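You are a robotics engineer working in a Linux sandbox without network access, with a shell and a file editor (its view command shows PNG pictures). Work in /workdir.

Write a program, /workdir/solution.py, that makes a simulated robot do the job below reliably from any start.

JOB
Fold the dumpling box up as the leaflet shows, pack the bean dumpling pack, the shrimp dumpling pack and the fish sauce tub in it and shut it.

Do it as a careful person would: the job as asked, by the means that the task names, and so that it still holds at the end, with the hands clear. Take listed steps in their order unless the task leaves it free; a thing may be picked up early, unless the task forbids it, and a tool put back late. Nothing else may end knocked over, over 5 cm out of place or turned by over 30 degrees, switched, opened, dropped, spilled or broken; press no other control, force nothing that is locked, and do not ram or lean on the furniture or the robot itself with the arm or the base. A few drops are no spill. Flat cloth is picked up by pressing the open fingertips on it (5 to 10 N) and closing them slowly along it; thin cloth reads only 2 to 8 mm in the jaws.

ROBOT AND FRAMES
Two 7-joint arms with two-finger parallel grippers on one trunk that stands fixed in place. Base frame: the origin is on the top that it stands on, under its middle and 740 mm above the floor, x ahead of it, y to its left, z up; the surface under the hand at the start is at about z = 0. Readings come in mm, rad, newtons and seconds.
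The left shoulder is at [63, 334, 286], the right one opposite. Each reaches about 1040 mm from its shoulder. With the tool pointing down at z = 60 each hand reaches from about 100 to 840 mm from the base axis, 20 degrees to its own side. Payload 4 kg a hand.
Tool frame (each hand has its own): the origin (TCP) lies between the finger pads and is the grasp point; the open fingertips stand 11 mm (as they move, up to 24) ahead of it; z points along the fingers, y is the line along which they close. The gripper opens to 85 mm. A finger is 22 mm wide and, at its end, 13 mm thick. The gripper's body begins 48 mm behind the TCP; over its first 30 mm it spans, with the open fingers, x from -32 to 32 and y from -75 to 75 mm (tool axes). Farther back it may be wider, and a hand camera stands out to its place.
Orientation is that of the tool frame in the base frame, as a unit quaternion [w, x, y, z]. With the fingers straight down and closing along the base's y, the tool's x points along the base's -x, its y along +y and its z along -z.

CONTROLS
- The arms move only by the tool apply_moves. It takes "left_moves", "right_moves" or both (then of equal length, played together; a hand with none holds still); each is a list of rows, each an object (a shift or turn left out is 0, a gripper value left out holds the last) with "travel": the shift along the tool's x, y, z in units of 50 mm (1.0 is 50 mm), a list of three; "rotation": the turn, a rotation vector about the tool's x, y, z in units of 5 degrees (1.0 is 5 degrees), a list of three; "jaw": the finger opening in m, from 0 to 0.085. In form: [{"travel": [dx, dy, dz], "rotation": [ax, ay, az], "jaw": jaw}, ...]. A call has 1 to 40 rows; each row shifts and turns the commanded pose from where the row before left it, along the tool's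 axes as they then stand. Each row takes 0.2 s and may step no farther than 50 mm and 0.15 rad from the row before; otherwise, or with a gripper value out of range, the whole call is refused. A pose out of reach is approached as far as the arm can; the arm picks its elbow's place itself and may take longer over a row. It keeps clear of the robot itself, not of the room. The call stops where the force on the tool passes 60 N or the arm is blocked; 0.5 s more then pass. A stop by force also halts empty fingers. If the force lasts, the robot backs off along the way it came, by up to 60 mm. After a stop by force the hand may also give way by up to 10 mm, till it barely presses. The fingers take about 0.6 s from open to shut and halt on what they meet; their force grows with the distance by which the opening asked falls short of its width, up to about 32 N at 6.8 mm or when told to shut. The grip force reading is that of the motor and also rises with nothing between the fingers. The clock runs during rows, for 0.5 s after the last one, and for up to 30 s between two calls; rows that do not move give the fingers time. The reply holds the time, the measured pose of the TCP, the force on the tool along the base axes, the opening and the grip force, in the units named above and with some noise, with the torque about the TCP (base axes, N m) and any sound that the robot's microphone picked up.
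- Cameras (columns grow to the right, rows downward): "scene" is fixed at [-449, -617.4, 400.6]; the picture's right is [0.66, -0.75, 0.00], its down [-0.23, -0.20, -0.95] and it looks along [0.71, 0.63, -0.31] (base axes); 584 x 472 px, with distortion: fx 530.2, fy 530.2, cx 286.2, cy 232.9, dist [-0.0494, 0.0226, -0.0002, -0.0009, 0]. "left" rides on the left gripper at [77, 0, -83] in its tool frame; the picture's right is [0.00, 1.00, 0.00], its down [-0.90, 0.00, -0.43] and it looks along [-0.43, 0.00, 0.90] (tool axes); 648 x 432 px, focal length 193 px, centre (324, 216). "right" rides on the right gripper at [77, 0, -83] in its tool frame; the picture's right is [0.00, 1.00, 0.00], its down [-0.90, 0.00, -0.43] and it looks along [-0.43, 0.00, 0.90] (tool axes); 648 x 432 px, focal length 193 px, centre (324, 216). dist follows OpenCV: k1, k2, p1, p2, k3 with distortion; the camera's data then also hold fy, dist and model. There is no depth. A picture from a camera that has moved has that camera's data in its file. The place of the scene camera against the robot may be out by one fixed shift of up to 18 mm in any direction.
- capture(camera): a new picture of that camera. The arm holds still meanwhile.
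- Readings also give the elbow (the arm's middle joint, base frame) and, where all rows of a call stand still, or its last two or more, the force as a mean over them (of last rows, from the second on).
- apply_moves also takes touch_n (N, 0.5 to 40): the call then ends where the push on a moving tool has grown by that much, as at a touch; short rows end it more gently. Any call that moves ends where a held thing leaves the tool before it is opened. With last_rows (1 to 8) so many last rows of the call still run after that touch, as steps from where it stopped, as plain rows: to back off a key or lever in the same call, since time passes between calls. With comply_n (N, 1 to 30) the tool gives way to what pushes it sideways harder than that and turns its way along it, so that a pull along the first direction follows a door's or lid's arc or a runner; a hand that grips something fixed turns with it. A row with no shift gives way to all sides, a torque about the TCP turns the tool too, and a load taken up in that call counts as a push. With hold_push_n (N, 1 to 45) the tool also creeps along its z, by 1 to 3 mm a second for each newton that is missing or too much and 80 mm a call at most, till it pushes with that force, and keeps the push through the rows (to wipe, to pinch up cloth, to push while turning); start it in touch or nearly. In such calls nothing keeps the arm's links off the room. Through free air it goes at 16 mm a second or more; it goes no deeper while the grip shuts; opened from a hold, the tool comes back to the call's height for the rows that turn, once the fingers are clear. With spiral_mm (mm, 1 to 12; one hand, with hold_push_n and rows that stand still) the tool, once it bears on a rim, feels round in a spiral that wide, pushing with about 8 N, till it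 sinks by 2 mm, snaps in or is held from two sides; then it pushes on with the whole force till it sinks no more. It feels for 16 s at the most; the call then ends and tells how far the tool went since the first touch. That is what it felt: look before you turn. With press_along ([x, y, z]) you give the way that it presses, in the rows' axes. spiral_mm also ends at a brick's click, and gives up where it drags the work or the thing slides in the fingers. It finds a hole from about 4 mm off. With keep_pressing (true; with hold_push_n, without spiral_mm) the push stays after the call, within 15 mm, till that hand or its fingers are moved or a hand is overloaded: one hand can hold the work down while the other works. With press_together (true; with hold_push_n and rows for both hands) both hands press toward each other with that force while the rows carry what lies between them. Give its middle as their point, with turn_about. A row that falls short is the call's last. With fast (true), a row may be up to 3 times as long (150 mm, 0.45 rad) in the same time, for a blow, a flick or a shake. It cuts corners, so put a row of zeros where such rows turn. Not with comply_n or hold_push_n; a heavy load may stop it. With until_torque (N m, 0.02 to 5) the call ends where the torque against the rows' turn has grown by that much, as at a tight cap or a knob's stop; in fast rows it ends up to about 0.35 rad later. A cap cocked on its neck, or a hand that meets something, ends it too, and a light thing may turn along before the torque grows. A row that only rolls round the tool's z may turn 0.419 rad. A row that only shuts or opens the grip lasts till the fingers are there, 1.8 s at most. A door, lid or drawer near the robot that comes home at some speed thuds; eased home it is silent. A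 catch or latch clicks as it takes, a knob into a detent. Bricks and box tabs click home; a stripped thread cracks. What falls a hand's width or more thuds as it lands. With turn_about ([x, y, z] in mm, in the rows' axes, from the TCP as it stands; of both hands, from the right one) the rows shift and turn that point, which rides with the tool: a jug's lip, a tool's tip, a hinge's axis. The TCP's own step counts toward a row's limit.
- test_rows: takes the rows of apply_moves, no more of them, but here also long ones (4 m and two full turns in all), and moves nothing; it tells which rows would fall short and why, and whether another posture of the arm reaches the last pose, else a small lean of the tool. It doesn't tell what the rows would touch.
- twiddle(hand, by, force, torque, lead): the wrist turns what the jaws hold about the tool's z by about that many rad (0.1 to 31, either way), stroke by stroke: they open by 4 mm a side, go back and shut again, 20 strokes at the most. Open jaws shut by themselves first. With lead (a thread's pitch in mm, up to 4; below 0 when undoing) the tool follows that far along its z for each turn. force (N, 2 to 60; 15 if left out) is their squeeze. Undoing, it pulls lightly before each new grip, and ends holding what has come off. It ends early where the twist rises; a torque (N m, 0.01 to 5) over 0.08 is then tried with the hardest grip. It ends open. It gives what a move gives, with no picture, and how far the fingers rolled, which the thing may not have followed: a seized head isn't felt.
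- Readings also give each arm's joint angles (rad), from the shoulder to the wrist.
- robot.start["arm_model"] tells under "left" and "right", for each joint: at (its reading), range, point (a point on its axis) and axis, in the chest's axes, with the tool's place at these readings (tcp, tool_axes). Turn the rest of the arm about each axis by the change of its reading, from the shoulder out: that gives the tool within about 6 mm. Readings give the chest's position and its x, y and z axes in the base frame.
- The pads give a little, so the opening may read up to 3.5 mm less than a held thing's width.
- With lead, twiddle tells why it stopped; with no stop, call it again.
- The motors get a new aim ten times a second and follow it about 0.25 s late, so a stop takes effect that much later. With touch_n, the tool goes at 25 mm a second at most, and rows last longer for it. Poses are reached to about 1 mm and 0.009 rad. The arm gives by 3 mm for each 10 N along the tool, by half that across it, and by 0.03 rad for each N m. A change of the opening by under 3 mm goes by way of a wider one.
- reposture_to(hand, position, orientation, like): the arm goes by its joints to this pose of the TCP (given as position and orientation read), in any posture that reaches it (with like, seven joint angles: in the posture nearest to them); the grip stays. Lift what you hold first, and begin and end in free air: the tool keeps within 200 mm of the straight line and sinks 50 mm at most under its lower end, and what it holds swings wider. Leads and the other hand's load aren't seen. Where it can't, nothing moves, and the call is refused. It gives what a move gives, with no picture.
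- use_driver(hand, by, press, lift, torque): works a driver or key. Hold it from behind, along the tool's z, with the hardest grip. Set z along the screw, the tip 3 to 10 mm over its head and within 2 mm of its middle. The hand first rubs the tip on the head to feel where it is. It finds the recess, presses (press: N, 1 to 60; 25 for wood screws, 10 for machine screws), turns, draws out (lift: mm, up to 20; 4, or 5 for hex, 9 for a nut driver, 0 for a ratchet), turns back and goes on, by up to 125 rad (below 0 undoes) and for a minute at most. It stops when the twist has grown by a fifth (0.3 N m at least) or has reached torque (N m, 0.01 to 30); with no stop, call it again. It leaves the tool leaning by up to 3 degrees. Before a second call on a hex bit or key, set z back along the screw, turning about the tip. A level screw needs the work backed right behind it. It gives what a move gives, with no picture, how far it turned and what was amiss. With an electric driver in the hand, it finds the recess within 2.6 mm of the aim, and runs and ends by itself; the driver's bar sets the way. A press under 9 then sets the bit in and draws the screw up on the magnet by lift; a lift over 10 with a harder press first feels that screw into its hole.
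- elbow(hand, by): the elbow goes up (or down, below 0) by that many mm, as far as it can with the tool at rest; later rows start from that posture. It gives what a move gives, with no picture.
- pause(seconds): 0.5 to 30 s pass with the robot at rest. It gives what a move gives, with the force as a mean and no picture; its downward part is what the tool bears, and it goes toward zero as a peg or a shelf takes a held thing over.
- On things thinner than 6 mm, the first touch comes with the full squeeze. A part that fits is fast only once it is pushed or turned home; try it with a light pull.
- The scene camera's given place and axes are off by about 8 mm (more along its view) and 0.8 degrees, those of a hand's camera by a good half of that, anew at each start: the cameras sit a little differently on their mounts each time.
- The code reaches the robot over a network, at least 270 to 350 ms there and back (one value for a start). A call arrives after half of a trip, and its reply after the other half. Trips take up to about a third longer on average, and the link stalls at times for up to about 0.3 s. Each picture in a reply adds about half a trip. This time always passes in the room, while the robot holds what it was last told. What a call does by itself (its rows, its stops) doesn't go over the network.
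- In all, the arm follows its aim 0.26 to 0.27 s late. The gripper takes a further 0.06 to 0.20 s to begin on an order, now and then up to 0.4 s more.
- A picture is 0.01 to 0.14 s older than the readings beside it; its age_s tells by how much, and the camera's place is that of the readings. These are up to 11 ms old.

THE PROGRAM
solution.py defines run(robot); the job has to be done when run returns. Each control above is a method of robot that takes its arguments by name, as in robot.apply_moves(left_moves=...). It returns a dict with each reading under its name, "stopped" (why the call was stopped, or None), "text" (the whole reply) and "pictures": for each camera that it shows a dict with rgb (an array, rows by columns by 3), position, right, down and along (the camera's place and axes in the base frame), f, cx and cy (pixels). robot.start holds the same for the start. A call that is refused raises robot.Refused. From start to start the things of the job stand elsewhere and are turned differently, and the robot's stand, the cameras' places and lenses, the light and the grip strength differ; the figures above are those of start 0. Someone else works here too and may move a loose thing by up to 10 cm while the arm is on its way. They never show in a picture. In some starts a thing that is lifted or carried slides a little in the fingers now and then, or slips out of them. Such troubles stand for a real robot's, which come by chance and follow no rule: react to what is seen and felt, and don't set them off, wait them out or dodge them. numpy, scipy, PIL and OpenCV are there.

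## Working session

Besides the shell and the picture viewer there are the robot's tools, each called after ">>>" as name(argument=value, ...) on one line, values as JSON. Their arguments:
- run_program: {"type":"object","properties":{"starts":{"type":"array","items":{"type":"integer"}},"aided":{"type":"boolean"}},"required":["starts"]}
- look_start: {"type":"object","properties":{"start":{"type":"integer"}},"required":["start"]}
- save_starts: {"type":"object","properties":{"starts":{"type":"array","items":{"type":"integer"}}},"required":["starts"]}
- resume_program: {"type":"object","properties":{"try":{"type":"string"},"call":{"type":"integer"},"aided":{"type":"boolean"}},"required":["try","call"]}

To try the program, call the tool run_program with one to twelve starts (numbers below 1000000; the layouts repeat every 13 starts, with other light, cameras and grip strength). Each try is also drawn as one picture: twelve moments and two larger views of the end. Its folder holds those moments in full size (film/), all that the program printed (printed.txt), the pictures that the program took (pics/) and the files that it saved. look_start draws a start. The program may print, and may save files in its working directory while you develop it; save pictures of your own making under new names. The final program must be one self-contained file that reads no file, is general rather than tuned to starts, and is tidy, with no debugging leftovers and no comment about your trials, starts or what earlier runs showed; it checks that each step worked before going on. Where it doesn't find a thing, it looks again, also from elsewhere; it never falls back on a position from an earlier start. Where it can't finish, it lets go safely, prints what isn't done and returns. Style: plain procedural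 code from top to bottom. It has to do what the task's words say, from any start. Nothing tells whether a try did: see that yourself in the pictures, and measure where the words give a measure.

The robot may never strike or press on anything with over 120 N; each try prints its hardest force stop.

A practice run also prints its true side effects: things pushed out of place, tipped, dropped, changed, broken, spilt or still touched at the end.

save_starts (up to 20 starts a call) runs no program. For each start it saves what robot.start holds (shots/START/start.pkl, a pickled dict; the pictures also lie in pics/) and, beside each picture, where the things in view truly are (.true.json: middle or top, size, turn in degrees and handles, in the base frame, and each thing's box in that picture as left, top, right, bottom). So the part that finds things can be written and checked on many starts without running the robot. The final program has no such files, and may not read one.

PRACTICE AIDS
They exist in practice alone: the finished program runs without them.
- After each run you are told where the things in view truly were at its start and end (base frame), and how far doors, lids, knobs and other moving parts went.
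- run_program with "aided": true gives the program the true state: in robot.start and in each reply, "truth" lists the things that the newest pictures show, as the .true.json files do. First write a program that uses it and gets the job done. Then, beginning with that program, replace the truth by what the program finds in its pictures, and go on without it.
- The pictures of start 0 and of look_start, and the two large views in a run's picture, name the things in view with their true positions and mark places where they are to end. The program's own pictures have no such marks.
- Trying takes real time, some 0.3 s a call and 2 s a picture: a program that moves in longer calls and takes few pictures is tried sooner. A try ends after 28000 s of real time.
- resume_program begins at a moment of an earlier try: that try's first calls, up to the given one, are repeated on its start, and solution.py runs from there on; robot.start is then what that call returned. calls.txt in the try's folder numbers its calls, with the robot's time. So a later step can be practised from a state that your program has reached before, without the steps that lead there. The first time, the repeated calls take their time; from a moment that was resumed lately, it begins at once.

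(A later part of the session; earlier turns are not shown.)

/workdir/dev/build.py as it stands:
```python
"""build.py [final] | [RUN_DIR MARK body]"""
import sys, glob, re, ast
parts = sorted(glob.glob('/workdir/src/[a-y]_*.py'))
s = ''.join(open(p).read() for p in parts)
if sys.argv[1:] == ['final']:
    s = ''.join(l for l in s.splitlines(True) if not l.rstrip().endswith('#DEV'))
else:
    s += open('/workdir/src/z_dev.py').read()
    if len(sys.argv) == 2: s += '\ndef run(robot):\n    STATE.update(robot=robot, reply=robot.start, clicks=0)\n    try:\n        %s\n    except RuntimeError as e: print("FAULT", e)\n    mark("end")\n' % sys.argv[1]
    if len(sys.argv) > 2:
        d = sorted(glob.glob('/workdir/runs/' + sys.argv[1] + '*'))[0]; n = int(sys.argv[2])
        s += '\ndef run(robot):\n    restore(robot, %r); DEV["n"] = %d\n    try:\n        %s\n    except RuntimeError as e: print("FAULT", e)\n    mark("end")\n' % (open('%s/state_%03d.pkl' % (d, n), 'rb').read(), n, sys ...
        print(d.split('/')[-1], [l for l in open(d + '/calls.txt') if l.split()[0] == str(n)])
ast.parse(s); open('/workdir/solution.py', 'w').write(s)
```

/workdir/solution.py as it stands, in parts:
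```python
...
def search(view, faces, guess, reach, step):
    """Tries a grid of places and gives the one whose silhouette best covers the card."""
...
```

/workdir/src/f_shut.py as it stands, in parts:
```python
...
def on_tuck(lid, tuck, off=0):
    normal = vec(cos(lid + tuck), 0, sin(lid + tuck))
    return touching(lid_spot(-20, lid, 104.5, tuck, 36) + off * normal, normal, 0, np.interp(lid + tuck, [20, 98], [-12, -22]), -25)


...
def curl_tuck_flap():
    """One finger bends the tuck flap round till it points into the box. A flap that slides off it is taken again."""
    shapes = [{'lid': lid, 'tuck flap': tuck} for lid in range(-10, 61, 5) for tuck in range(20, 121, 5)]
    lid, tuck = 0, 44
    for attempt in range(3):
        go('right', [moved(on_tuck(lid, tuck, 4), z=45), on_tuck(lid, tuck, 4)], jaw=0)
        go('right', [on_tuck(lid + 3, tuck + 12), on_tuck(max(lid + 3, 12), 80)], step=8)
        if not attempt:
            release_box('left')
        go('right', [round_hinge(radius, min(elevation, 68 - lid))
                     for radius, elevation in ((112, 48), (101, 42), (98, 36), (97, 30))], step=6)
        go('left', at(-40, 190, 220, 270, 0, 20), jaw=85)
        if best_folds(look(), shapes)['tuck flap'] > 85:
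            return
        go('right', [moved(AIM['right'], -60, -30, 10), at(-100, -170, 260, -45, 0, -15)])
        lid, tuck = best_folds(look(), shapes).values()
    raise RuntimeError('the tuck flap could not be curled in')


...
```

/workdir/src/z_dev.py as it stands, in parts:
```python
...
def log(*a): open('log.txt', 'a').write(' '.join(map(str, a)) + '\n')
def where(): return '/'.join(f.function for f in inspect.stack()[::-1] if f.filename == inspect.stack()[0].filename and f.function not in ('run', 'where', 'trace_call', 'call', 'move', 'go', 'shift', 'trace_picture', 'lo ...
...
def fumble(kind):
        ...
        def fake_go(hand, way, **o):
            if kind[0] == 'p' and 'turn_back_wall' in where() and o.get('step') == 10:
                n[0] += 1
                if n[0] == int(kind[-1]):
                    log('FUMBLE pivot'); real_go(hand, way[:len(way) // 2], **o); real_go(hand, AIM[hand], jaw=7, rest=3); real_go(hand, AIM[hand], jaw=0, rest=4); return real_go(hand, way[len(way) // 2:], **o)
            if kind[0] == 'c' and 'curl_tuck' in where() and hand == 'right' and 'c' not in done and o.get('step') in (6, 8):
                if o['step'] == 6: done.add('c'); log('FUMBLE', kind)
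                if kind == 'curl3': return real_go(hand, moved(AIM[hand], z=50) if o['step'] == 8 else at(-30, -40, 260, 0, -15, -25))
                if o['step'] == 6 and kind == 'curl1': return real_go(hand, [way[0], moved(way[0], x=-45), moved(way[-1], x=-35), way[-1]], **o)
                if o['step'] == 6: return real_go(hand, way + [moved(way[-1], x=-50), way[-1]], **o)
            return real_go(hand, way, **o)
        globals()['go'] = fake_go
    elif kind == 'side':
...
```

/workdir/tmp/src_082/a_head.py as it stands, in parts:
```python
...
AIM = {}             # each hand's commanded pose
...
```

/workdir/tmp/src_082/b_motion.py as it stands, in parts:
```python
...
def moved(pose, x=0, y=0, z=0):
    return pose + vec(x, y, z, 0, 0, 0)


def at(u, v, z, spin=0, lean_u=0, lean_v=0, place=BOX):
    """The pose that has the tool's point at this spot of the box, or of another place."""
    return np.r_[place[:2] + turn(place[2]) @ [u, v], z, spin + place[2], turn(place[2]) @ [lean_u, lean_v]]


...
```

```bash
cd /workdir && python3 - <<'E'
p='src/f_shut.py'; s=open(p).read()
s=s.replace("normal, 0, np.interp(lid + tuck, [20, 98], [-12, -22]), -25)","normal, 0, -26, -25)")
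s=s.replace("""    shapes = [{'lid': lid, 'tuck flap': tuck} for lid in range(-10, 61, 5) for tuck in range(20, 121, 5)]
""","""    shapes = [{'lid': lid, 'tuck flap': tuck} for lid in range(-5, 61, 5) for tuck in range(30, 121 if lid > 10 else 71, 5)]
""")
open(p,'w').write(s)
p='src/z_dev.py'; s=open(p).read()
a=s.index("            if kind[0] == 'c' and 'curl_tuck'"); b=s.index("            return real_go(hand, way, **o)\n        globals()['go']")
s=s[:a]+"""            if kind[0] == 'c' and 'curl_tuck' in where() and hand == 'right' and n[0] < len(kind) - 4 and o.get('step') in (6, 8):
                k = kind[4 + n[0]]
                if o['step'] == 6: n[0] += 1; log('FUMBLE curl', k)
                if k == '3': return real_go(hand, moved(AIM[hand], z=50) if o['step'] == 8 else at(-30, -40, 260, 0, -15, -25))
                if o['step'] == 6 and k == '4': return real_go(hand, [way[0], moved(way[0], x=-70), moved(way[-1], x=-45)], **o)
                if o['step'] == 6 and k == '5': return real_go(hand, way + [moved(way[-1], x=-60)], **o)
                if o['step'] == 6 and k == '6': return real_go(hand, [on_tuck(40, 60), on_tuck(62, 50), moved(on_tuck(62, 50), x=-60)], **o)
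                if o['step'] == 6 and k == '1': return real_go(hand, [way[0], moved(way[0], x=-45), moved(way[-1], x=-35), way[-1]], **o)
                if o['step'] == 6: return real_go(hand, way + [moved(way[-1], x=-50), way[-1]], **o)
"""+s[b:]
open(p,'w').write(s)
E
cat dev/mkdrop.py
```

```text
import pickle,subprocess,sys
plan=eval(sys.argv[1])
T={tuple(round(x) for x in pickle.load(open(f'/workdir/shots/{s}/start.pkl','rb'))['left_position']+pickle.load(open(f'/workdir/shots/{s}/start.pkl','rb'))['right_position']):d for s,d in plan.items()}
subprocess.run(['python3','/workdir/dev/build.py'])
open('/workdir/solution.py','a').write('''
_run = run
def run(robot):
    T = %r
    drops(*T[min(T, key=lambda k: np.linalg.norm(np.r_[robot.start['left_position'], robot.start['right_position']] - k))])
    _run(robot)
''' % T)
```

```bash
cd /workdir && python3 dev/mkdrop.py "{1067:['curl3'],1071:['curl3'],1072:['curl4'],1073:['curl4'],1074:['curl5'],1075:['curl5'],1076:['curl6'],1077:['curl6'],1078:['curl34'],1079:['curl45'],1080:[],1082:[]}" && python3 - <<'E'
import re
s=open('/workdir/solution.py').read()
T=eval(re.search(r"    T = (\{\(.*)\n",s).group(1)); print(len(T))
E
```

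```text
Traceback (most recent call last):
  File "/workdir/dev/mkdrop.py", line 3, in <module>
    T={tuple(round(x) for x in pickle.load(open(f'/workdir/shots/{s}/start.pkl','rb'))['left_position']+pickle.load(open(f'/workdir/shots/{s}/start.pkl','rb'))['right_position']):d for s,d in plan.items()}
                                           ~~~~^^^^^^^^^^^^^^^^^^^^^^^^^^^^^^^^^^^^^^
FileNotFoundError: [Errno 2] No such file or directory: '/workdir/shots/1073/start.pkl'
```

```bash
cd /workdir && ls shots | tr '\n' ' '
```

```text
0 1 10 1000 1001 1002 1003 1004 1005 1006 1007 1008 1009 1010 1011 1012 1013 1014 1015 1016 1017 1018 1019 1020 1021 1022 1023 1024 1025 1026 1027 1028 1029 1030 1031 1032 1033 1034 1035 1036 1037 1038 1039 1040 1041 1042 1043 1044 1045 1046 1047 1048 1049 1050 1051 1052 1053 1054 1055 1056 1057 1058 1059 1060 1061 1062 1063 1064 1065 1066 1067 1068 1069 1070 1071 1072 1074 1075 1076 1077 1078 1079 1080 1081 1082 1083 1084 1085 1086 1087 1088 1089 1090 1091 1092 1093 1094 1095 1096 1097 1098 1099 11 12 2 3 4 5 6 7 8 9 
```

```bash
cd /workdir && python3 dev/mkdrop.py "{1067:['curl3'],1071:['curl3'],1072:['curl4'],1083:['curl4'],1074:['curl5'],1075:['curl5'],1076:['curl6'],1077:['curl6'],1078:['curl34'],1079:['curl45'],1080:[],1082:[]}" && python3 - <<'E'
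import re
s=open('/workdir/solution.py').read()
T=eval(re.search(r"    T = (\{\(.*)\n",s).group(1)); print(len(T))
E
```

```text
12
```

>>> run_program(starts=[1067,1071,1072,1083,1074,1075,1076,1077,1078,1079,1080,1082], aided=true)

```text
start 1067: the program ran to its end; ended at 968 s after 389 calls; force stops 0; side effects: none; picture: runs/085_start1067/film.png
truly, at the start (base frame, mm): dumpling box middle [123.0, 165.0, 1.0], turned -99.0 degrees; bean dumpling pack middle [178.0, -255.0, 9.0], turned 60.0 degrees; dumpling box inside top [127.0, 164.0, 2.0], turned -99.0 degrees; shrimp dumpling pack middle [78.0, -226.0, 9.0], turned 120.0 degrees; fish sauce tub middle [164.0, -104.0, 9.0], turned -105.0 degrees; leaflet middle [355.0, -289.0, 133.0], turned -95.0 degrees; dumpling box tuck flap middle [377.0, 126.0, 1.0], turned to -0.0 degrees (shut 90.0, open 0.0); dumpling box lid middle [295.0, 138.0, 1.0], turned to -0.0 degrees (shut 90.0, open 0.0); dumpling box right lid wing middle [280.0, 36.0, 1.0], turned to 0.0 degrees (shut 90.0, open 0.0); dumpling box left lid wing middle [311.0, 240.0, 1.0], turned to 0.0 degrees (shut 90.0, open 0.0); dumpling box back wall middle [209.0, 152.0, 1.0], turned to -0.0 degrees (shut 90.0, open 0.0); dumpling box right back ear middle [191.0, 46.0, 1.0], turned to 0.0 degrees (shut 90.0, open 0.0); dumpling box left back ear middle [224.0, 258.0, 1.0], turned to 0.0 degrees (shut 90.0, open 0.0); dumpling box right outer wall middle [105.0, 46.0, 1.0], turned to -0.0 degrees (shut 90.0, open 0.0); dumpling box right wall top middle [99.0, 10.0, 1.0], turned to 0.0 degrees (shut 90.0, open 0.0); dumpling box left outer wall middle [141.0, 283.0, 1.0], turned to -0.0 degrees (shut 90.0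, open 0.0)
truly, at the end (base frame, mm): dumpling box left wall top middle [443.0, 427.0, 69.0], turned to 90.9 degrees (shut 90.0, open 0.0); dumpling box lid middle [446.0, 343.0, 68.0], turned to 91.9 degrees (shut 90.0, open 0.0); dumpling box left lid wing middle [446.0, 418.0, 43.0], turned to 96.1 degrees (shut 90.0, open 0.0); dumpling box tuck flap middle [393.0, 343.0, 37.0], turned to 87.6 degrees (shut 90.0, open 0.0); dumpling box front wall middle [390.0, 343.0, 35.0], turned to 90.4 degrees (shut 90.0, open 0.0); dumpling box left inner wall middle [443.0, 424.0, 36.0], turned to 88.5 degrees (shut 90.0, open 0.0); dumpling box left outer wall middle [443.0, 429.0, 35.0], turned to 89.6 degrees (shut 90.0, open 0.0); dumpling box right wall top middle [444.0, 259.0, 69.0], turned to 89.8 degrees (shut 90.0, open 0.0); dumpling box back wall middle [498.0, 343.0, 35.0], turned to 88.6 degrees (shut 90.0, open 0.0); dumpling box right lid wing middle [446.0, 268.0, 43.0], turned to 96.5 degrees (shut 90.0, open 0.0); dumpling box right inner wall middle [444.0, 262.0, 36.0], turned to 89.6 degrees (shut 90.0, open 0.0); dumpling box right outer wall middle [444.0, 257.0, 35.0], turned to 89.6 degrees (shut 90.0, open 0.0)
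truly, parts that move: dumpling box tuck flap turns from 90 (shut) to 0 (open) degrees: -0 at the start, -0 to 113.3 on the way, 87.6 at the end; dumpling box lid turns from 90 (shut) to 0 (open) degrees: -0 at the start, -1.9 to 92 on the way, 91.9 at the end; dumpling box right lid wing turns from 90 (shut) to 0 (open) degrees: 0 at the start, 0 to 172 on the way, 96.5 at the end; dumpling box left lid wing turns from 90 (shut) to 0 (open) degrees: 0 at the start, 0 to 172 on the way, 96.1 at the end; dumpling box back wall turns from 90 (shut) to 0 (open) degrees: -0 at the start, -0.1 to 90.1 on the way, 88.6 at the end; dumpling box right back ear turns from 90 (shut) to 0 (open) degrees: 0 at the start, 0 to 172 on the way, 89.5 at the end; dumpling box left back ear turns from 90 (shut) to 0 (open) degrees: 0 at the start, 0 to 172 on the way, 89.5 at the end; dumpling box right outer wall turns from 90 (shut) to 0 (open) degrees: -0 at the start, -1 to 90.4 on the way, 89.6 at the end
The box is folded, packed and shut.

start 1071: the program ran to its end; ended at 876 s after 354 calls; force stops 0; side effects: none; picture: runs/085_start1071/film.png
truly, at the start (base frame, mm): dumpling box middle [178.0, 130.0, 1.0], turned -75.0 degrees; bean dumpling pack middle [21.0, -162.0, 9.0], turned 168.0 degrees; dumpling box inside top [181.0, 131.0, 2.0], turned -75.0 degrees; shrimp dumpling pack middle [146.0, -169.0, 9.0], turned 118.0 degrees; fish sauce tub middle [162.0, -319.0, 9.0], turned 122.0 degrees; leaflet middle [381.0, -280.0, 133.0], turned -95.0 degrees; dumpling box right lid wing middle [373.0, 76.0, 1.0], turned to 0.0 degrees (shut 90.0, open 0.0); dumpling box right back ear middle [288.0, 49.0, 1.0], turned to 0.0 degrees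 (shut 90.0, open 0.0); dumpling box lid middle [346.0, 176.0, 1.0], turned to -0.0 degrees (shut 90.0, open 0.0); dumpling box back wall middle [262.0, 153.0, 1.0], turned to -0.0 degrees (shut 90.0, open 0.0); dumpling box tuck flap middle [426.0, 197.0, 1.0], turned to -0.0 degrees (shut 90.0, open 0.0); dumpling box right outer wall middle [209.0, 14.0, 1.0], turned to -0.0 degrees (shut 90.0, open 0.0); dumpling box right wall top middle [218.0, -21.0, 1.0], turned to 0.0 degrees (shut 90.0, open 0.0); dumpling box right inner wall middle [228.0, -55.0, 1.0], turned to 0.0 degrees (shut 90.0, open 0.0); dumpling box left lid wing middle [319.0, 275.0, 1.0], turned to 0.0 degrees (shut 90.0, open 0.0); dumpling box left back ear middle [233.0, 256.0, 1.0], turned to 0.0 degrees (shut 90.0, open 0.0)
truly, at the end (base frame, mm): dumpling box left wall top middle [445.0, 426.0, 69.0], turned to 90.6 degrees (shut 90.0, open 0.0); dumpling box lid middle [447.0, 342.0, 69.0], turned to 90.5 degrees (shut 90.0, open 0.0); dumpling box left lid wing middle [446.0, 416.0, 44.0], turned to 99.2 degrees (shut 90.0, open 0.0); dumpling box tuck flap middle [394.0, 342.0, 38.0], turned to 89.1 degrees (shut 90.0, open 0.0); dumpling box front wall middle [392.0, 342.0, 35.0], turned to 90.3 degrees (shut 90.0, open 0.0); dumpling box left inner wall middle [445.0, 423.0, 36.0], turned to 88.8 degrees (shut 90.0, open 0.0); dumpling box left outer wall middle [445.0, 428.0, 35.0], turned to 89.6 degrees (shut 90.0, open 0.0); dumpling box right wall top middle [445.0, 259.0, 69.0], turned to 88.7 degrees (shut 90.0, open 0.0); dumpling box back wall middle [499.0, 342.0, 35.0], turned to 89.6 degrees (shut 90.0, open 0.0); dumpling box right lid wing middle [446.0, 268.0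, 43.0], turned to 96.3 degrees (shut 90.0, open 0.0); dumpling box right inner wall middle [445.0, 261.0, 36.0], turned to 90.6 degrees (shut 90.0, open 0.0); dumpling box right outer wall middle [445.0, 256.0, 35.0], turned to 89.6 degrees (shut 90.0, open 0.0)
truly, parts that move: dumpling box right lid wing turns from 90 (shut) to 0 (open) degrees: 0 at the start, 0 to 172 on the way, 96.3 at the end; dumpling box right back ear turns from 90 (shut) to 0 (open) degrees: 0 at the start, 0 to 172 on the way, 89.5 at the end; dumpling box lid turns from 90 (shut) to 0 (open) degrees: -0 at the start, -1.3 to 90.5 on the way, 90.5 at the end; dumpling box back wall turns from 90 (shut) to 0 (open) degrees: -0 at the start, -0.1 to 90.1 on the way, 89.6 at the end; dumpling box tuck flap turns from 90 (shut) to 0 (open) degrees: -0 at the start, -0 to 113.1 on the way, 89.1 at the end; dumpling box right outer wall turns from 90 (shut) to 0 (open) degrees: -0 at the start, -0.1 to 90.4 on the way, 89.6 at the end; dumpling box right wall top turns from 90 (shut) to 0 (open) degrees: 0 at the start, 0 to 103 on the way, 88.7 at the end; dumpling box right inner wall turns from 90 (shut) to 0 (open) degrees: 0 at the start, 0 to 107.6 on the way, 90.6 at the end
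The box is folded, packed and shut.

start 1072: the program ran to its end; ended at 889 s after 353 calls; force stops 0; side effects: none; picture: runs/085_start1072/film.png
truly, at the start (base frame, mm): dumpling box middle [188.0, 171.0, 1.0], turned -80.0 degrees; bean dumpling pack middle [177.0, -291.0, 9.0], turned 169.0 degrees; dumpling box inside top [191.0, 172.0, 2.0], turned -80.0 degrees; shrimp dumpling pack middle [179.0, -102.0, 9.0], turned 48.0 degrees; fish sauce tub middle [183.0, -201.0, 9.0], turned 3.0 degrees; leaflet middle [380.0, -280.0, 133.0], turned -92.0 degrees; dumpling box tuck flap middle [441.0, 215.0, 1.0], turned to -0.0 degrees (shut 90.0, open 0.0); dumpling box lid middle [359.0, 201.0, 1.0], turned to -0.0 degrees (shut 90.0, open 0.0); dumpling box right lid wing middle [377.0, 99.0, 1.0], turned to 0.0 degrees (shut 90.0, open 0.0); dumpling box back wall middle [274.0, 186.0, 1.0], turned to -0.0 degrees (shut 90.0, open 0.0); dumpling box left lid wing middle [342.0, 302.0, 1.0], turned to 0.0 degrees (shut 90.0, open 0.0); dumpling box right back ear middle [290.0, 80.0, 1.0], turned to 0.0 degrees (shut 90.0, open 0.0); dumpling box left back ear middle [254.0, 291.0, 1.0], turned to 0.0 degrees (shut 90.0, open 0.0); dumpling box right outer wall middle [208.0, 53.0, 1.0], turned to -0.0 degrees (shut 90.0, open 0.0); dumpling box right wall top middle [214.0, 17.0, 1.0], turned to 0.0 degrees (shut 90.0, open 0.0); dumpling box right inner wall middle [220.0, -18.0, 1.0], turned to 0.0 degrees (shut 90.0, open 0.0)
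truly, at the end (base frame, mm): dumpling box middle [443.0, 344.0, 1.0], turned -90.0 degrees; bean dumpling pack middle [447.0, 345.0, 11.0], turned -8.0 degrees; dumpling box inside top [447.0, 344.0, 2.0], turned -90.0 degrees; shrimp dumpling pack middle [445.0, 345.0, 28.0], turned -8.0 degrees; fish sauce tub middle [445.0, 345.0, 46.0], turned 55.0 degrees; dumpling box tuck flap middle [418.0, 344.0, 170.0], turned to 43.1 degrees (shut 90.0, open 0.0); dumpling box left lid wing middle [451.0, 417.0, 103.0], turned to 99.6 degrees (shut 90.0, open 0.0); dumpling box left wall top middle [443.0, 428.0, 69.0], turned to 91.4 degrees (shut 90.0, open 0.0); dumpling box right lid wing middle [451.0, 270.0, 103.0], turned to 96.4 degrees (shut 90.0, open 0.0); dumpling box lid middle [473.0, 344.0, 115.0], turned to 31.1 degrees (shut 90.0, open 0.0); dumpling box left outer wall middle [443.0, 430.0, 35.0], turned to 89.6 degrees (shut 90.0, open 0.0); dumpling box left inner wall middle [443.0, 425.0, 35.0], turned to 88.0 degrees (shut 90.0, open 0.0); dumpling box right wall top middle [443.0, 260.0, 69.0], turned to 88.7 degrees (shut 90.0, open 0.0); dumpling box right outer wall middle [443.0, 258.0, 35.0], turned to 89.6 degrees (shut 90.0, open 0.0); dumpling box right inner wall middle [443.0, 263.0, 36.0], turned to 90.7 degrees (shut 90.0, open 0.0); dumpling box front wall middle [390.0, 344.0, 35.0], turned to 90.4 degrees (shut 90.0, open 0.0)
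truly, parts that move: dumpling box tuck flap turns from 90 (shut) to 0 (open) degrees: -0 at the start, -0 to 84.4 on the way, 43.1 at the end; dumpling box lid turns from 90 (shut) to 0 (open) degrees: -0 at the start, -2.2 to 56.4 on the way, 31.1 at the end; dumpling box right lid wing turns from 90 (shut) to 0 (open) degrees: 0 at the start, 0 to 172 on the way, 96.4 at the end; dumpling box back wall turns from 90 (shut) to 0 (open) degrees: -0 at the start, -0.1 to 90.1 on the way, 88.3 at the end; dumpling box left lid wing turns from 90 (shut) to 0 (open) degrees: 0 at the start, 0 to 172 on the way, 99.6 at the end; dumpling box right back ear turns from 90 (shut) to 0 (open) degrees: 0 at the start, 0 to 172 on the way, 89.5 at the end; dumpling box left back ear turns from 90 (shut) to 0 (open) degrees: 0 at the start, 0 to 172 on the way, 89.5 at the end; dumpling box right outer wall turns from 90 (shut) to 0 (open) degrees: -0 at the start, -0 to 90.4 on the way, 89.6 at the end
Stopped: the tuck flap could not be curled in. Not done: shut the lid

start 1083: the program ran to its end; ended at 885 s after 351 calls; force stops 0; side effects: none; picture: runs/085_start1083/film.png
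truly, at the start (base frame, mm): dumpling box middle [51.0, 159.0, 1.0], turned -54.0 degrees; bean dumpling pack middle [43.0, -212.0, 9.0], turned 77.0 degrees; dumpling box inside top [54.0, 162.0, 2.0], turned -54.0 degrees; shrimp dumpling pack middle [182.0, -133.0, 9.0], turned -177.0 degrees; fish sauce tub middle [148.0, -301.0, 9.0], turned 4.0 degrees; leaflet middle [362.0, -221.0, 133.0], turned -85.0 degrees; dumpling box right lid wing middle [253.0, 178.0, 1.0], turned to 0.0 degrees (shut 90.0, open 0.0); dumpling box right back ear middle [183.0, 123.0, 1.0], turned to 0.0 degrees (shut 90.0, open 0.0); dumpling box right inner wall middle [163.0, 4.0, 1.0], turned to 0.0 degrees (shut 90.0, open 0.0); dumpling box right wall top middle [142.0, 33.0, 1.0], turned to 0.0 degrees (shut 90.0, open 0.0); dumpling box right outer wall middle [121.0, 62.0, 1.0], turned to -0.0 degrees (shut 90.0, open 0.0); dumpling box lid middle [192.0, 261.0, 1.0], turned to -0.0 degrees (shut 90.0, open 0.0); dumpling box tuck flap middle [259.0, 310.0, 1.0], turned to -0.0 degrees (shut 90.0, open 0.0); dumpling box back wall middle [122.0, 211.0, 1.0], turned to -0.0 degrees (shut 90.0, open 0.0); dumpling box right front ear middle [44.0, 22.0, 1.0], turned to -0.0 degrees (shut 90.0, open 0.0)
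truly, at the end (base frame, mm): dumpling box middle [444.0, 346.0, 1.0], turned -90.0 degrees; dumpling box left wall top middle [444.0, 429.0, 69.0], turned to 90.7 degrees (shut 90.0, open 0.0); dumpling box lid middle [446.0, 346.0, 69.0], turned to 91.1 degrees (shut 90.0, open 0.0); dumpling box left lid wing middle [446.0, 419.0, 43.0], turned to 99.2 degrees (shut 90.0, open 0.0); dumpling box tuck flap middle [394.0, 345.0, 37.0], turned to 88.5 degrees (shut 90.0, open 0.0); dumpling box front wall middle [391.0, 345.0, 35.0], turned to 90.4 degrees (shut 90.0, open 0.0); dumpling box left inner wall middle [444.0, 426.0, 36.0], turned to 88.7 degrees (shut 90.0, open 0.0); dumpling box left outer wall middle [444.0, 432.0, 35.0], turned to 89.6 degrees (shut 90.0, open 0.0); dumpling box right wall top middle [445.0, 262.0, 69.0], turned to 88.3 degrees (shut 90.0, open 0.0); dumpling box right lid wing middle [446.0, 272.0, 43.0], turned to 99.4 degrees (shut 90.0, open 0.0); dumpling box back wall middle [498.0, 346.0, 35.0], turned to 89.4 degrees (shut 90.0, open 0.0); dumpling box right inner wall middle [445.0, 265.0, 36.0], turned to 91.1 degrees (shut 90.0, open 0.0); dumpling box right outer wall middle [445.0, 260.0, 35.0], turned to 89.6 degrees (shut 90.0, open 0.0); leaflet middle [362.0, -221.0, 133.0], turned -85.0 degrees
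truly, parts that move: dumpling box right lid wing turns from 90 (shut) to 0 (open) degrees: 0 at the start, 0 to 172 on the way, 99.4 at the end; dumpling box right back ear turns from 90 (shut) to 0 (open) degrees: 0 at the start, 0 to 172 on the way, 89.5 at the end; dumpling box right inner wall turns from 90 (shut) to 0 (open) degrees: 0 at the start, 0 to 104.6 on the way, 91.1 at the end; dumpling box right wall top turns from 90 (shut) to 0 (open) degrees: 0 at the start, 0 to 103 on the way, 88.3 at the end; dumpling box right outer wall turns from 90 (shut) to 0 (open) degrees: -0 at the start, -0 to 90.4 on the way, 89.6 at the end; dumpling box lid turns from 90 (shut) to 0 (open) degrees: -0 at the start, -1.4 to 91.1 on the way, 91.1 at the end; dumpling box tuck flap turns from 90 (shut) to 0 (open) degrees: -0 at the start, -0 to 109.3 on the way, 88.5 at the end; dumpling box back wall turns from 90 (shut) to 0 (open) degrees: -0 at the start, -0 to 90.1 on the way, 89.4 at the end
The box is folded, packed and shut.

start 1074: the program ran to its end; ended at 948 s after 373 calls; force stops 0; side effects: none; picture: runs/085_start1074/film.png
truly, at the start (base frame, mm): dumpling box middle [74.0, 175.0, 1.0], turned -97.0 degrees; bean dumpling pack middle [161.0, -211.0, 9.0], turned 97.0 degrees; dumpling box inside top [78.0, 174.0, 2.0], turned -97.0 degrees; shrimp dumpling pack middle [18.0, -190.0, 9.0], turned 109.0 degrees; fish sauce tub middle [140.0, -99.0, 9.0], turned 84.0 degrees; leaflet middle [387.0, -250.0, 133.0], turned -93.0 degrees; dumpling box tuck flap middle [329.0, 142.0, 1.0], turned to -0.0 degrees (shut 90.0, open 0.0); dumpling box left lid wing middle [260.0, 255.0, 1.0], turned to 0.0 degrees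 (shut 90.0, open 0.0); dumpling box lid middle [247.0, 153.0, 1.0], turned to -0.0 degrees (shut 90.0, open 0.0); dumpling box left back ear middle [173.0, 270.0, 1.0], turned to 0.0 degrees (shut 90.0, open 0.0); dumpling box right lid wing middle [234.0, 50.0, 1.0], turned to 0.0 degrees (shut 90.0, open 0.0); dumpling box back wall middle [161.0, 164.0, 1.0], turned to -0.0 degrees (shut 90.0, open 0.0); dumpling box right back ear middle [146.0, 58.0, 1.0], turned to 0.0 degrees (shut 90.0, open 0.0); dumpling box left outer wall middle [89.0, 294.0, 1.0], turned to -0.0 degrees (shut 90.0, open 0.0); dumpling box left wall top middle [94.0, 330.0, 1.0], turned to 0.0 degrees (shut 90.0, open 0.0)
truly, at the end (base frame, mm): dumpling box left wall top middle [443.0, 432.0, 69.0], turned to 89.9 degrees (shut 90.0, open 0.0); dumpling box lid middle [446.0, 348.0, 68.0], turned to 92.4 degrees (shut 90.0, open 0.0); dumpling box left lid wing middle [446.0, 423.0, 43.0], turned to 96.6 degrees (shut 90.0, open 0.0); dumpling box tuck flap middle [393.0, 348.0, 37.0], turned to 87.2 degrees (shut 90.0, open 0.0); dumpling box front wall middle [390.0, 348.0, 35.0], turned to 91.0 degrees (shut 90.0, open 0.0); dumpling box left inner wall middle [443.0, 429.0, 36.0], turned to 89.5 degrees (shut 90.0, open 0.0); dumpling box left outer wall middle [443.0, 434.0, 35.0], turned to 89.6 degrees (shut 90.0, open 0.0); dumpling box right wall top middle [443.0, 264.0, 69.0], turned to 89.1 degrees (shut 90.0, open 0.0); dumpling box back wall middle [498.0, 348.0, 35.0], turned to 88.3 degrees (shut 90.0, open 0.0); dumpling box right lid wing middle [446.0, 274.0, 43.0], turned to 96.4 degrees (shut 90.0, open 0.0); dumpling box right inner wall middle [443.0, 267.0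, 36.0], turned to 90.3 degrees (shut 90.0, open 0.0); dumpling box right outer wall middle [443.0, 262.0, 35.0], turned to 89.6 degrees (shut 90.0, open 0.0); leaflet middle [387.0, -250.0, 133.0], turned -93.0 degrees
truly, parts that move: dumpling box tuck flap turns from 90 (shut) to 0 (open) degrees: -0 at the start, -0 to 113.3 on the way, 87.2 at the end; dumpling box left lid wing turns from 90 (shut) to 0 (open) degrees: 0 at the start, 0 to 172 on the way, 96.6 at the end; dumpling box lid turns from 90 (shut) to 0 (open) degrees: -0 at the start, -1.3 to 92.4 on the way, 92.4 at the end; dumpling box left back ear turns from 90 (shut) to 0 (open) degrees: 0 at the start, 0 to 172 on the way, 89.5 at the end; dumpling box right lid wing turns from 90 (shut) to 0 (open) degrees: 0 at the start, 0 to 172 on the way, 96.4 at the end; dumpling box back wall turns from 90 (shut) to 0 (open) degrees: -0 at the start, -0.1 to 90.1 on the way, 88.3 at the end; dumpling box right back ear turns from 90 (shut) to 0 (open) degrees: 0 at the start, 0 to 172 on the way, 89.5 at the end; dumpling box left outer wall turns from 90 (shut) to 0 (open) degrees: -0 at the start, -0 to 90.4 on the way, 89.6 at the end
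The box is folded, packed and shut.

start 1075: the program ran to its end; ended at 957 s after 372 calls; force stops 0; side effects: none; picture: runs/085_start1075/film.png
truly, at the start (base frame, mm): dumpling box middle [150.0, 163.0, 1.0], turned -70.0 degrees; bean dumpling pack middle [8.0, -183.0, 9.0], turned -171.0 degrees; dumpling box inside top [154.0, 164.0, 2.0], turned -70.0 degrees; shrimp dumpling pack middle [190.0, -103.0, 9.0], turned 21.0 degrees; fish sauce tub middle [102.0, -209.0, 9.0], turned 138.0 degrees; leaflet middle [370.0, -218.0, 133.0], turned -92.0 degrees; dumpling box tuck flap middle [391.0, 252.0, 1.0], turned to -0.0 degrees (shut 90.0, open 0.0); dumpling box right lid wing middle [349.0, 126.0, 1.0], turned to 0.0 degrees (shut 90.0, open 0.0); dumpling box lid middle [313.0, 223.0, 1.0], turned to -0.0 degrees (shut 90.0, open 0.0); dumpling box right back ear middle [268.0, 92.0, 1.0], turned to 0.0 degrees (shut 90.0, open 0.0); dumpling box back wall middle [232.0, 193.0, 1.0], turned to -0.0 degrees (shut 90.0, open 0.0); dumpling box left lid wing middle [278.0, 320.0, 1.0], turned to 0.0 degrees (shut 90.0, open 0.0); dumpling box left back ear middle [194.0, 293.0, 1.0], turned to 0.0 degrees (shut 90.0, open 0.0); dumpling box right outer wall middle [191.0, 50.0, 1.0], turned to -0.0 degrees (shut 90.0, open 0.0); dumpling box right inner wall middle [216.0, -17.0, 1.0], turned to 0.0 degrees (shut 90.0, open 0.0); dumpling box right wall top middle [204.0, 16.0, 1.0], turned to 0.0 degrees (shut 90.0, open 0.0)
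truly, at the end (base frame, mm): dumpling box left wall top middle [445.0, 428.0, 69.0], turned to 90.5 degrees (shut 90.0, open 0.0); dumpling box lid middle [446.0, 344.0, 68.0], turned to 91.0 degrees (shut 90.0, open 0.0); dumpling box left lid wing middle [446.0, 419.0, 43.0], turned to 96.5 degrees (shut 90.0, open 0.0); dumpling box tuck flap middle [394.0, 344.0, 37.0], turned to 88.6 degrees (shut 90.0, open 0.0); dumpling box front wall middle [391.0, 344.0, 35.0], turned to 90.0 degrees (shut 90.0, open 0.0); dumpling box left inner wall middle [445.0, 425.0, 36.0], turned to 88.9 degrees (shut 90.0, open 0.0); dumpling box left outer wall middle [444.0, 430.0, 35.0], turned to 89.6 degrees (shut 90.0, open 0.0); dumpling box right wall top middle [445.0, 260.0, 69.0], turned to 89.7 degrees (shut 90.0, open 0.0); dumpling box back wall middle [499.0, 344.0, 35.0], turned to 89.6 degrees (shut 90.0, open 0.0); dumpling box right lid wing middle [446.0, 270.0, 43.0], turned to 96.6 degrees (shut 90.0, open 0.0); dumpling box right inner wall middle [445.0, 263.0, 36.0], turned to 89.7 degrees (shut 90.0, open 0.0); dumpling box right outer wall middle [445.0, 258.0, 35.0], turned to 89.6 degrees (shut 90.0, open 0.0); leaflet middle [370.0, -218.0, 133.0], turned -92.0 degrees
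truly, parts that move: dumpling box tuck flap turns from 90 (shut) to 0 (open) degrees: -0 at the start, -0 to 113.3 on the way, 88.6 at the end; dumpling box right lid wing turns from 90 (shut) to 0 (open) degrees: 0 at the start, 0 to 172 on the way, 96.6 at the end; dumpling box lid turns from 90 (shut) to 0 (open) degrees: -0 at the start, -1.3 to 91 on the way, 91 at the end; dumpling box right back ear turns from 90 (shut) to 0 (open) degrees: 0 at the start, 0 to 172 on the way, 89.5 at the end; dumpling box back wall turns from 90 (shut) to 0 (open) degrees: -0 at the start, -0.1 to 90.1 on the way, 89.6 at the end; dumpling box left lid wing turns from 90 (shut) to 0 (open) degrees: 0 at the start, 0 to 172 on the way, 96.5 at the end; dumpling box left back ear turns from 90 (shut) to 0 (open) degrees: 0 at the start, 0 to 172 on the way, 89.5 at the end; dumpling box right outer wall turns from 90 (shut) to 0 (open) degrees: -0 at the start, -0.1 to 90.4 on the way, 89.6 at the end
The box is folded, packed and shut.

start 1076: the program ran to its end; ended at 959 s after 377 calls; force stops 0; side effects: none; picture: runs/085_start1076/film.png
truly, at the start (base frame, mm): dumpling box middle [143.0, 151.0, 1.0], turned -105.0 degrees; bean dumpling pack middle [27.0, -220.0, 9.0], turned -80.0 degrees; dumpling box inside top [147.0, 150.0, 2.0], turned -105.0 degrees; shrimp dumpling pack middle [147.0, -188.0, 9.0], turned 92.0 degrees; fish sauce tub middle [236.0, -163.0, 9.0], turned 120.0 degrees; leaflet middle [397.0, -276.0, 133.0], turned -90.0 degrees; dumpling box tuck flap middle [392.0, 85.0, 1.0], turned to -0.0 degrees (shut 90.0, open 0.0); dumpling box lid middle [311.0, 106.0, 1.0], turned to -0.0 degrees (shut 90.0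, open 0.0); dumpling box right lid wing middle [285.0, 7.0, 1.0], turned to 0.0 degrees (shut 90.0, open 0.0); dumpling box left lid wing middle [339.0, 206.0, 1.0], turned to 0.0 degrees (shut 90.0, open 0.0); dumpling box back wall middle [228.0, 129.0, 1.0], turned to -0.0 degrees (shut 90.0, open 0.0); dumpling box right back ear middle [199.0, 26.0, 1.0], turned to 0.0 degrees (shut 90.0, open 0.0); dumpling box left back ear middle [254.0, 232.0, 1.0], turned to 0.0 degrees (shut 90.0, open 0.0); dumpling box right outer wall middle [112.0, 36.0, 1.0], turned to -0.0 degrees (shut 90.0, open 0.0); dumpling box right wall top middle [103.0, 1.0, 1.0], turned to 0.0 degrees (shut 90.0, open 0.0); dumpling box left outer wall middle [175.0, 267.0, 1.0], turned to -0.0 degrees (shut 90.0, open 0.0)
truly, at the end (base frame, mm): dumpling box middle [444.0, 344.0, 1.0], turned -90.0 degrees; bean dumpling pack middle [445.0, 347.0, 11.0], turned -8.0 degrees; dumpling box inside top [448.0, 344.0, 2.0], turned -90.0 degrees; shrimp dumpling pack middle [449.0, 346.0, 28.0], turned -98.0 degrees; fish sauce tub middle [445.0, 346.0, 46.0], turned 115.0 degrees; dumpling box tuck flap middle [417.0, 344.0, 168.0], turned to 43.2 degrees (shut 90.0, open 0.0); dumpling box left lid wing middle [451.0, 418.0, 102.0], turned to 99.5 degrees (shut 90.0, open 0.0); dumpling box left wall top middle [444.0, 428.0, 69.0], turned to 92.2 degrees (shut 90.0, open 0.0); dumpling box right lid wing middle [450.0, 270.0, 102.0], turned to 96.4 degrees (shut 90.0, open 0.0); dumpling box lid middle [473.0, 344.0, 114.0], turned to 31.1 degrees (shut 90.0, open 0.0); dumpling box left outer wall middle [444.0, 430.0, 35.0], turned to 89.6 degrees (shut 90.0, open 0.0); dumpling box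 left inner wall middle [444.0, 425.0, 35.0], turned to 87.2 degrees (shut 90.0, open 0.0); dumpling box right wall top middle [444.0, 261.0, 69.0], turned to 90.7 degrees (shut 90.0, open 0.0); dumpling box right outer wall middle [444.0, 258.0, 35.0], turned to 89.6 degrees (shut 90.0, open 0.0); dumpling box right inner wall middle [444.0, 263.0, 36.0], turned to 88.7 degrees (shut 90.0, open 0.0); dumpling box front wall middle [391.0, 344.0, 35.0], turned to 90.3 degrees (shut 90.0, open 0.0)
truly, parts that move: dumpling box tuck flap turns from 90 (shut) to 0 (open) degrees: -0 at the start, -0 to 84.1 on the way, 43.2 at the end; dumpling box lid turns from 90 (shut) to 0 (open) degrees: -0 at the start, -2.3 to 57.3 on the way, 31.1 at the end; dumpling box right lid wing turns from 90 (shut) to 0 (open) degrees: 0 at the start, 0 to 172 on the way, 96.4 at the end; dumpling box left lid wing turns from 90 (shut) to 0 (open) degrees: 0 at the start, 0 to 172 on the way, 99.5 at the end; dumpling box back wall turns from 90 (shut) to 0 (open) degrees: -0 at the start, -0.1 to 90.1 on the way, 89.1 at the end; dumpling box right back ear turns from 90 (shut) to 0 (open) degrees: 0 at the start, 0 to 172 on the way, 89.5 at the end; dumpling box left back ear turns from 90 (shut) to 0 (open) degrees: 0 at the start, 0 to 172 on the way, 89.5 at the end; dumpling box right outer wall turns from 90 (shut) to 0 (open) degrees: -0 at the start, -1.5 to 90.4 on the way, 89.6 at the end
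Stopped: the tuck flap could not be curled in. Not done: shut the lid

start 1077: the program ran to its end; ended at 917 s after 367 calls; force stops 0; side effects: none; picture: runs/085_start1077/film.png
truly, at the start (base frame, mm): dumpling box middle [188.0, 205.0, 1.0], turned -79.0 degrees; bean dumpling pack middle [66.0, -217.0, 9.0], turned 157.0 degrees; dumpling box inside top [192.0, 206.0, 2.0], turned -79.0 degrees; shrimp dumpling pack middle [113.0, -58.0, 9.0], turned 48.0 degrees; fish sauce tub middle [206.0, -122.0, 9.0], turned 9.0 degrees; leaflet middle [395.0, -143.0, 133.0], turned -91.0 degrees; dumpling box left lid wing middle [340.0, 339.0, 1.0], turned to 0.0 degrees (shut 90.0, open 0.0); dumpling box tuck flap middle [441.0, 253.0, 1.0], turned to -0.0 degrees (shut 90.0, open 0.0); dumpling box lid middle [359.0, 238.0, 1.0], turned to -0.0 degrees (shut 90.0, open 0.0); dumpling box left back ear middle [252.0, 326.0, 1.0], turned to 0.0 degrees (shut 90.0, open 0.0); dumpling box right inner wall middle [225.0, 16.0, 1.0], turned to 0.0 degrees (shut 90.0, open 0.0); dumpling box back wall middle [274.0, 221.0, 1.0], turned to -0.0 degrees (shut 90.0, open 0.0); dumpling box right wall top middle [218.0, 51.0, 1.0], turned to 0.0 degrees (shut 90.0, open 0.0); dumpling box right back ear middle [293.0, 116.0, 1.0], turned to 0.0 degrees (shut 90.0, open 0.0); dumpling box right lid wing middle [379.0, 137.0, 1.0], turned to 0.0 degrees (shut 90.0, open 0.0); dumpling box right outer wall middle [211.0, 87.0, 1.0], turned to -0.0 degrees (shut 90.0, open 0.0)
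truly, at the end (base frame, mm): dumpling box left wall top middle [443.0, 431.0, 69.0], turned to 90.5 degrees (shut 90.0, open 0.0); dumpling box lid middle [446.0, 347.0, 69.0], turned to 91.4 degrees (shut 90.0, open 0.0); dumpling box left lid wing middle [446.0, 420.0, 44.0], turned to 99.5 degrees (shut 90.0, open 0.0); dumpling box tuck flap middle [393.0, 347.0, 38.0], turned to 88.1 degrees (shut 90.0, open 0.0); dumpling box front wall middle [390.0, 347.0, 35.0], turned to 90.5 degrees (shut 90.0, open 0.0); dumpling box left inner wall middle [443.0, 428.0, 36.0], turned to 88.9 degrees (shut 90.0, open 0.0); dumpling box left outer wall middle [443.0, 433.0, 35.0], turned to 89.6 degrees (shut 90.0, open 0.0); dumpling box right wall top middle [444.0, 263.0, 69.0], turned to 89.1 degrees (shut 90.0, open 0.0); dumpling box back wall middle [498.0, 347.0, 35.0], turned to 88.7 degrees (shut 90.0, open 0.0); dumpling box right lid wing middle [446.0, 272.0, 43.0], turned to 96.2 degrees (shut 90.0, open 0.0); dumpling box right inner wall middle [444.0, 266.0, 36.0], turned to 90.3 degrees (shut 90.0, open 0.0); dumpling box right outer wall middle [444.0, 261.0, 35.0], turned to 89.6 degrees (shut 90.0, open 0.0); leaflet middle [395.0, -143.0, 133.0], turned -91.0 degrees
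truly, parts that move: dumpling box left lid wing turns from 90 (shut) to 0 (open) degrees: 0 at the start, 0 to 172 on the way, 99.5 at the end; dumpling box tuck flap turns from 90 (shut) to 0 (open) degrees: -0 at the start, -0 to 110.9 on the way, 88.1 at the end; dumpling box lid turns from 90 (shut) to 0 (open) degrees: -0 at the start, -2.1 to 91.4 on the way, 91.4 at the end; dumpling box left back ear turns from 90 (shut) to 0 (open) degrees: 0 at the start, 0 to 172 on the way, 89.5 at the end; dumpling box right inner wall turns from 90 (shut) to 0 (open) degrees: 0 at the start, 0 to 106.1 on the way, 90.3 at the end; dumpling box back wall turns from 90 (shut) to 0 (open) degrees: -0 at the start, -0.2 to 90.1 on the way, 88.7 at the end; dumpling box right wall top turns from 90 (shut) to 0 (open) degrees: 0 at the start, 0 to 102.8 on the way, 89.1 at the end; dumpling box right back ear turns from 90 (shut) to 0 (open) degrees: 0 at the start, 0 to 172 on the way, 89.5 at the end
The box is folded, packed and shut.

start 1078: the program ran to its end; ended at 915 s after 365 calls; force stops 0; side effects: none; picture: runs/085_start1078/film.png
truly, at the start (base frame, mm): dumpling box middle [103.0, 153.0, 1.0], turned -83.0 degrees; bean dumpling pack middle [156.0, -285.0, 9.0], turned -176.0 degrees; dumpling box inside top [107.0, 154.0, 2.0], turned -83.0 degrees; shrimp dumpling pack middle [110.0, -155.0, 9.0], turned -179.0 degrees; fish sauce tub middle [203.0, -127.0, 9.0], turned 0.0 degrees; leaflet middle [387.0, -228.0, 133.0], turned -89.0 degrees; dumpling box right lid wing middle [289.0, 73.0, 1.0], turned to 0.0 degrees (shut 90.0, open 0.0); dumpling box tuck flap middle [358.0, 185.0, 1.0], turned to -0.0 degrees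 (shut 90.0, open 0.0); dumpling box lid middle [276.0, 175.0, 1.0], turned to -0.0 degrees (shut 90.0, open 0.0); dumpling box right back ear middle [202.0, 58.0, 1.0], turned to 0.0 degrees (shut 90.0, open 0.0); dumpling box back wall middle [190.0, 164.0, 1.0], turned to -0.0 degrees (shut 90.0, open 0.0); dumpling box left lid wing middle [263.0, 277.0, 1.0], turned to 0.0 degrees (shut 90.0, open 0.0); dumpling box right outer wall middle [118.0, 34.0, 1.0], turned to -0.0 degrees (shut 90.0, open 0.0); dumpling box right wall top middle [123.0, -2.0, 1.0], turned to 0.0 degrees (shut 90.0, open 0.0); dumpling box right inner wall middle [127.0, -37.0, 1.0], turned to 0.0 degrees (shut 90.0, open 0.0); dumpling box left back ear middle [175.0, 270.0, 1.0], turned to 0.0 degrees (shut 90.0, open 0.0)
truly, at the end (base frame, mm): dumpling box left wall top middle [444.0, 431.0, 69.0], turned to 88.9 degrees (shut 90.0, open 0.0); dumpling box lid middle [446.0, 347.0, 69.0], turned to 91.0 degrees (shut 90.0, open 0.0); dumpling box left lid wing middle [446.0, 422.0, 43.0], turned to 96.6 degrees (shut 90.0, open 0.0); dumpling box tuck flap middle [393.0, 347.0, 37.0], turned to 88.6 degrees (shut 90.0, open 0.0); dumpling box front wall middle [391.0, 347.0, 35.0], turned to 89.9 degrees (shut 90.0, open 0.0); dumpling box left inner wall middle [444.0, 428.0, 36.0], turned to 90.5 degrees (shut 90.0, open 0.0); dumpling box left outer wall middle [444.0, 433.0, 35.0], turned to 89.6 degrees (shut 90.0, open 0.0); dumpling box right wall top middle [445.0, 264.0, 69.0], turned to 88.7 degrees (shut 90.0, open 0.0); dumpling box right lid wing middle [446.0, 274.0, 43.0], turned to 99.6 degrees (shut 90.0, open 0.0); dumpling box back wall middle [498.0, 348.0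, 35.0], turned to 89.4 degrees (shut 90.0, open 0.0); dumpling box right inner wall middle [445.0, 267.0, 36.0], turned to 90.7 degrees (shut 90.0, open 0.0); dumpling box right outer wall middle [445.0, 261.0, 35.0], turned to 89.6 degrees (shut 90.0, open 0.0); leaflet middle [387.0, -228.0, 133.0], turned -89.0 degrees
truly, parts that move: dumpling box right lid wing turns from 90 (shut) to 0 (open) degrees: 0 at the start, 0 to 172 on the way, 99.6 at the end; dumpling box tuck flap turns from 90 (shut) to 0 (open) degrees: -0 at the start, -0 to 112 on the way, 88.6 at the end; dumpling box lid turns from 90 (shut) to 0 (open) degrees: -0 at the start, -1.2 to 91 on the way, 91 at the end; dumpling box right back ear turns from 90 (shut) to 0 (open) degrees: 0 at the start, 0 to 172 on the way, 89.5 at the end; dumpling box back wall turns from 90 (shut) to 0 (open) degrees: -0 at the start, -0.1 to 90.6 on the way, 89.4 at the end; dumpling box left lid wing turns from 90 (shut) to 0 (open) degrees: 0 at the start, 0 to 172 on the way, 96.6 at the end; dumpling box right outer wall turns from 90 (shut) to 0 (open) degrees: -0 at the start, -0 to 90.4 on the way, 89.6 at the end; dumpling box right wall top turns from 90 (shut) to 0 (open) degrees: 0 at the start, 0 to 103 on the way, 88.7 at the end
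The box is folded, packed and shut.

start 1079: the program ran to its end; ended at 924 s after 372 calls; force stops 0; side effects: none; picture: runs/085_start1079/film.png
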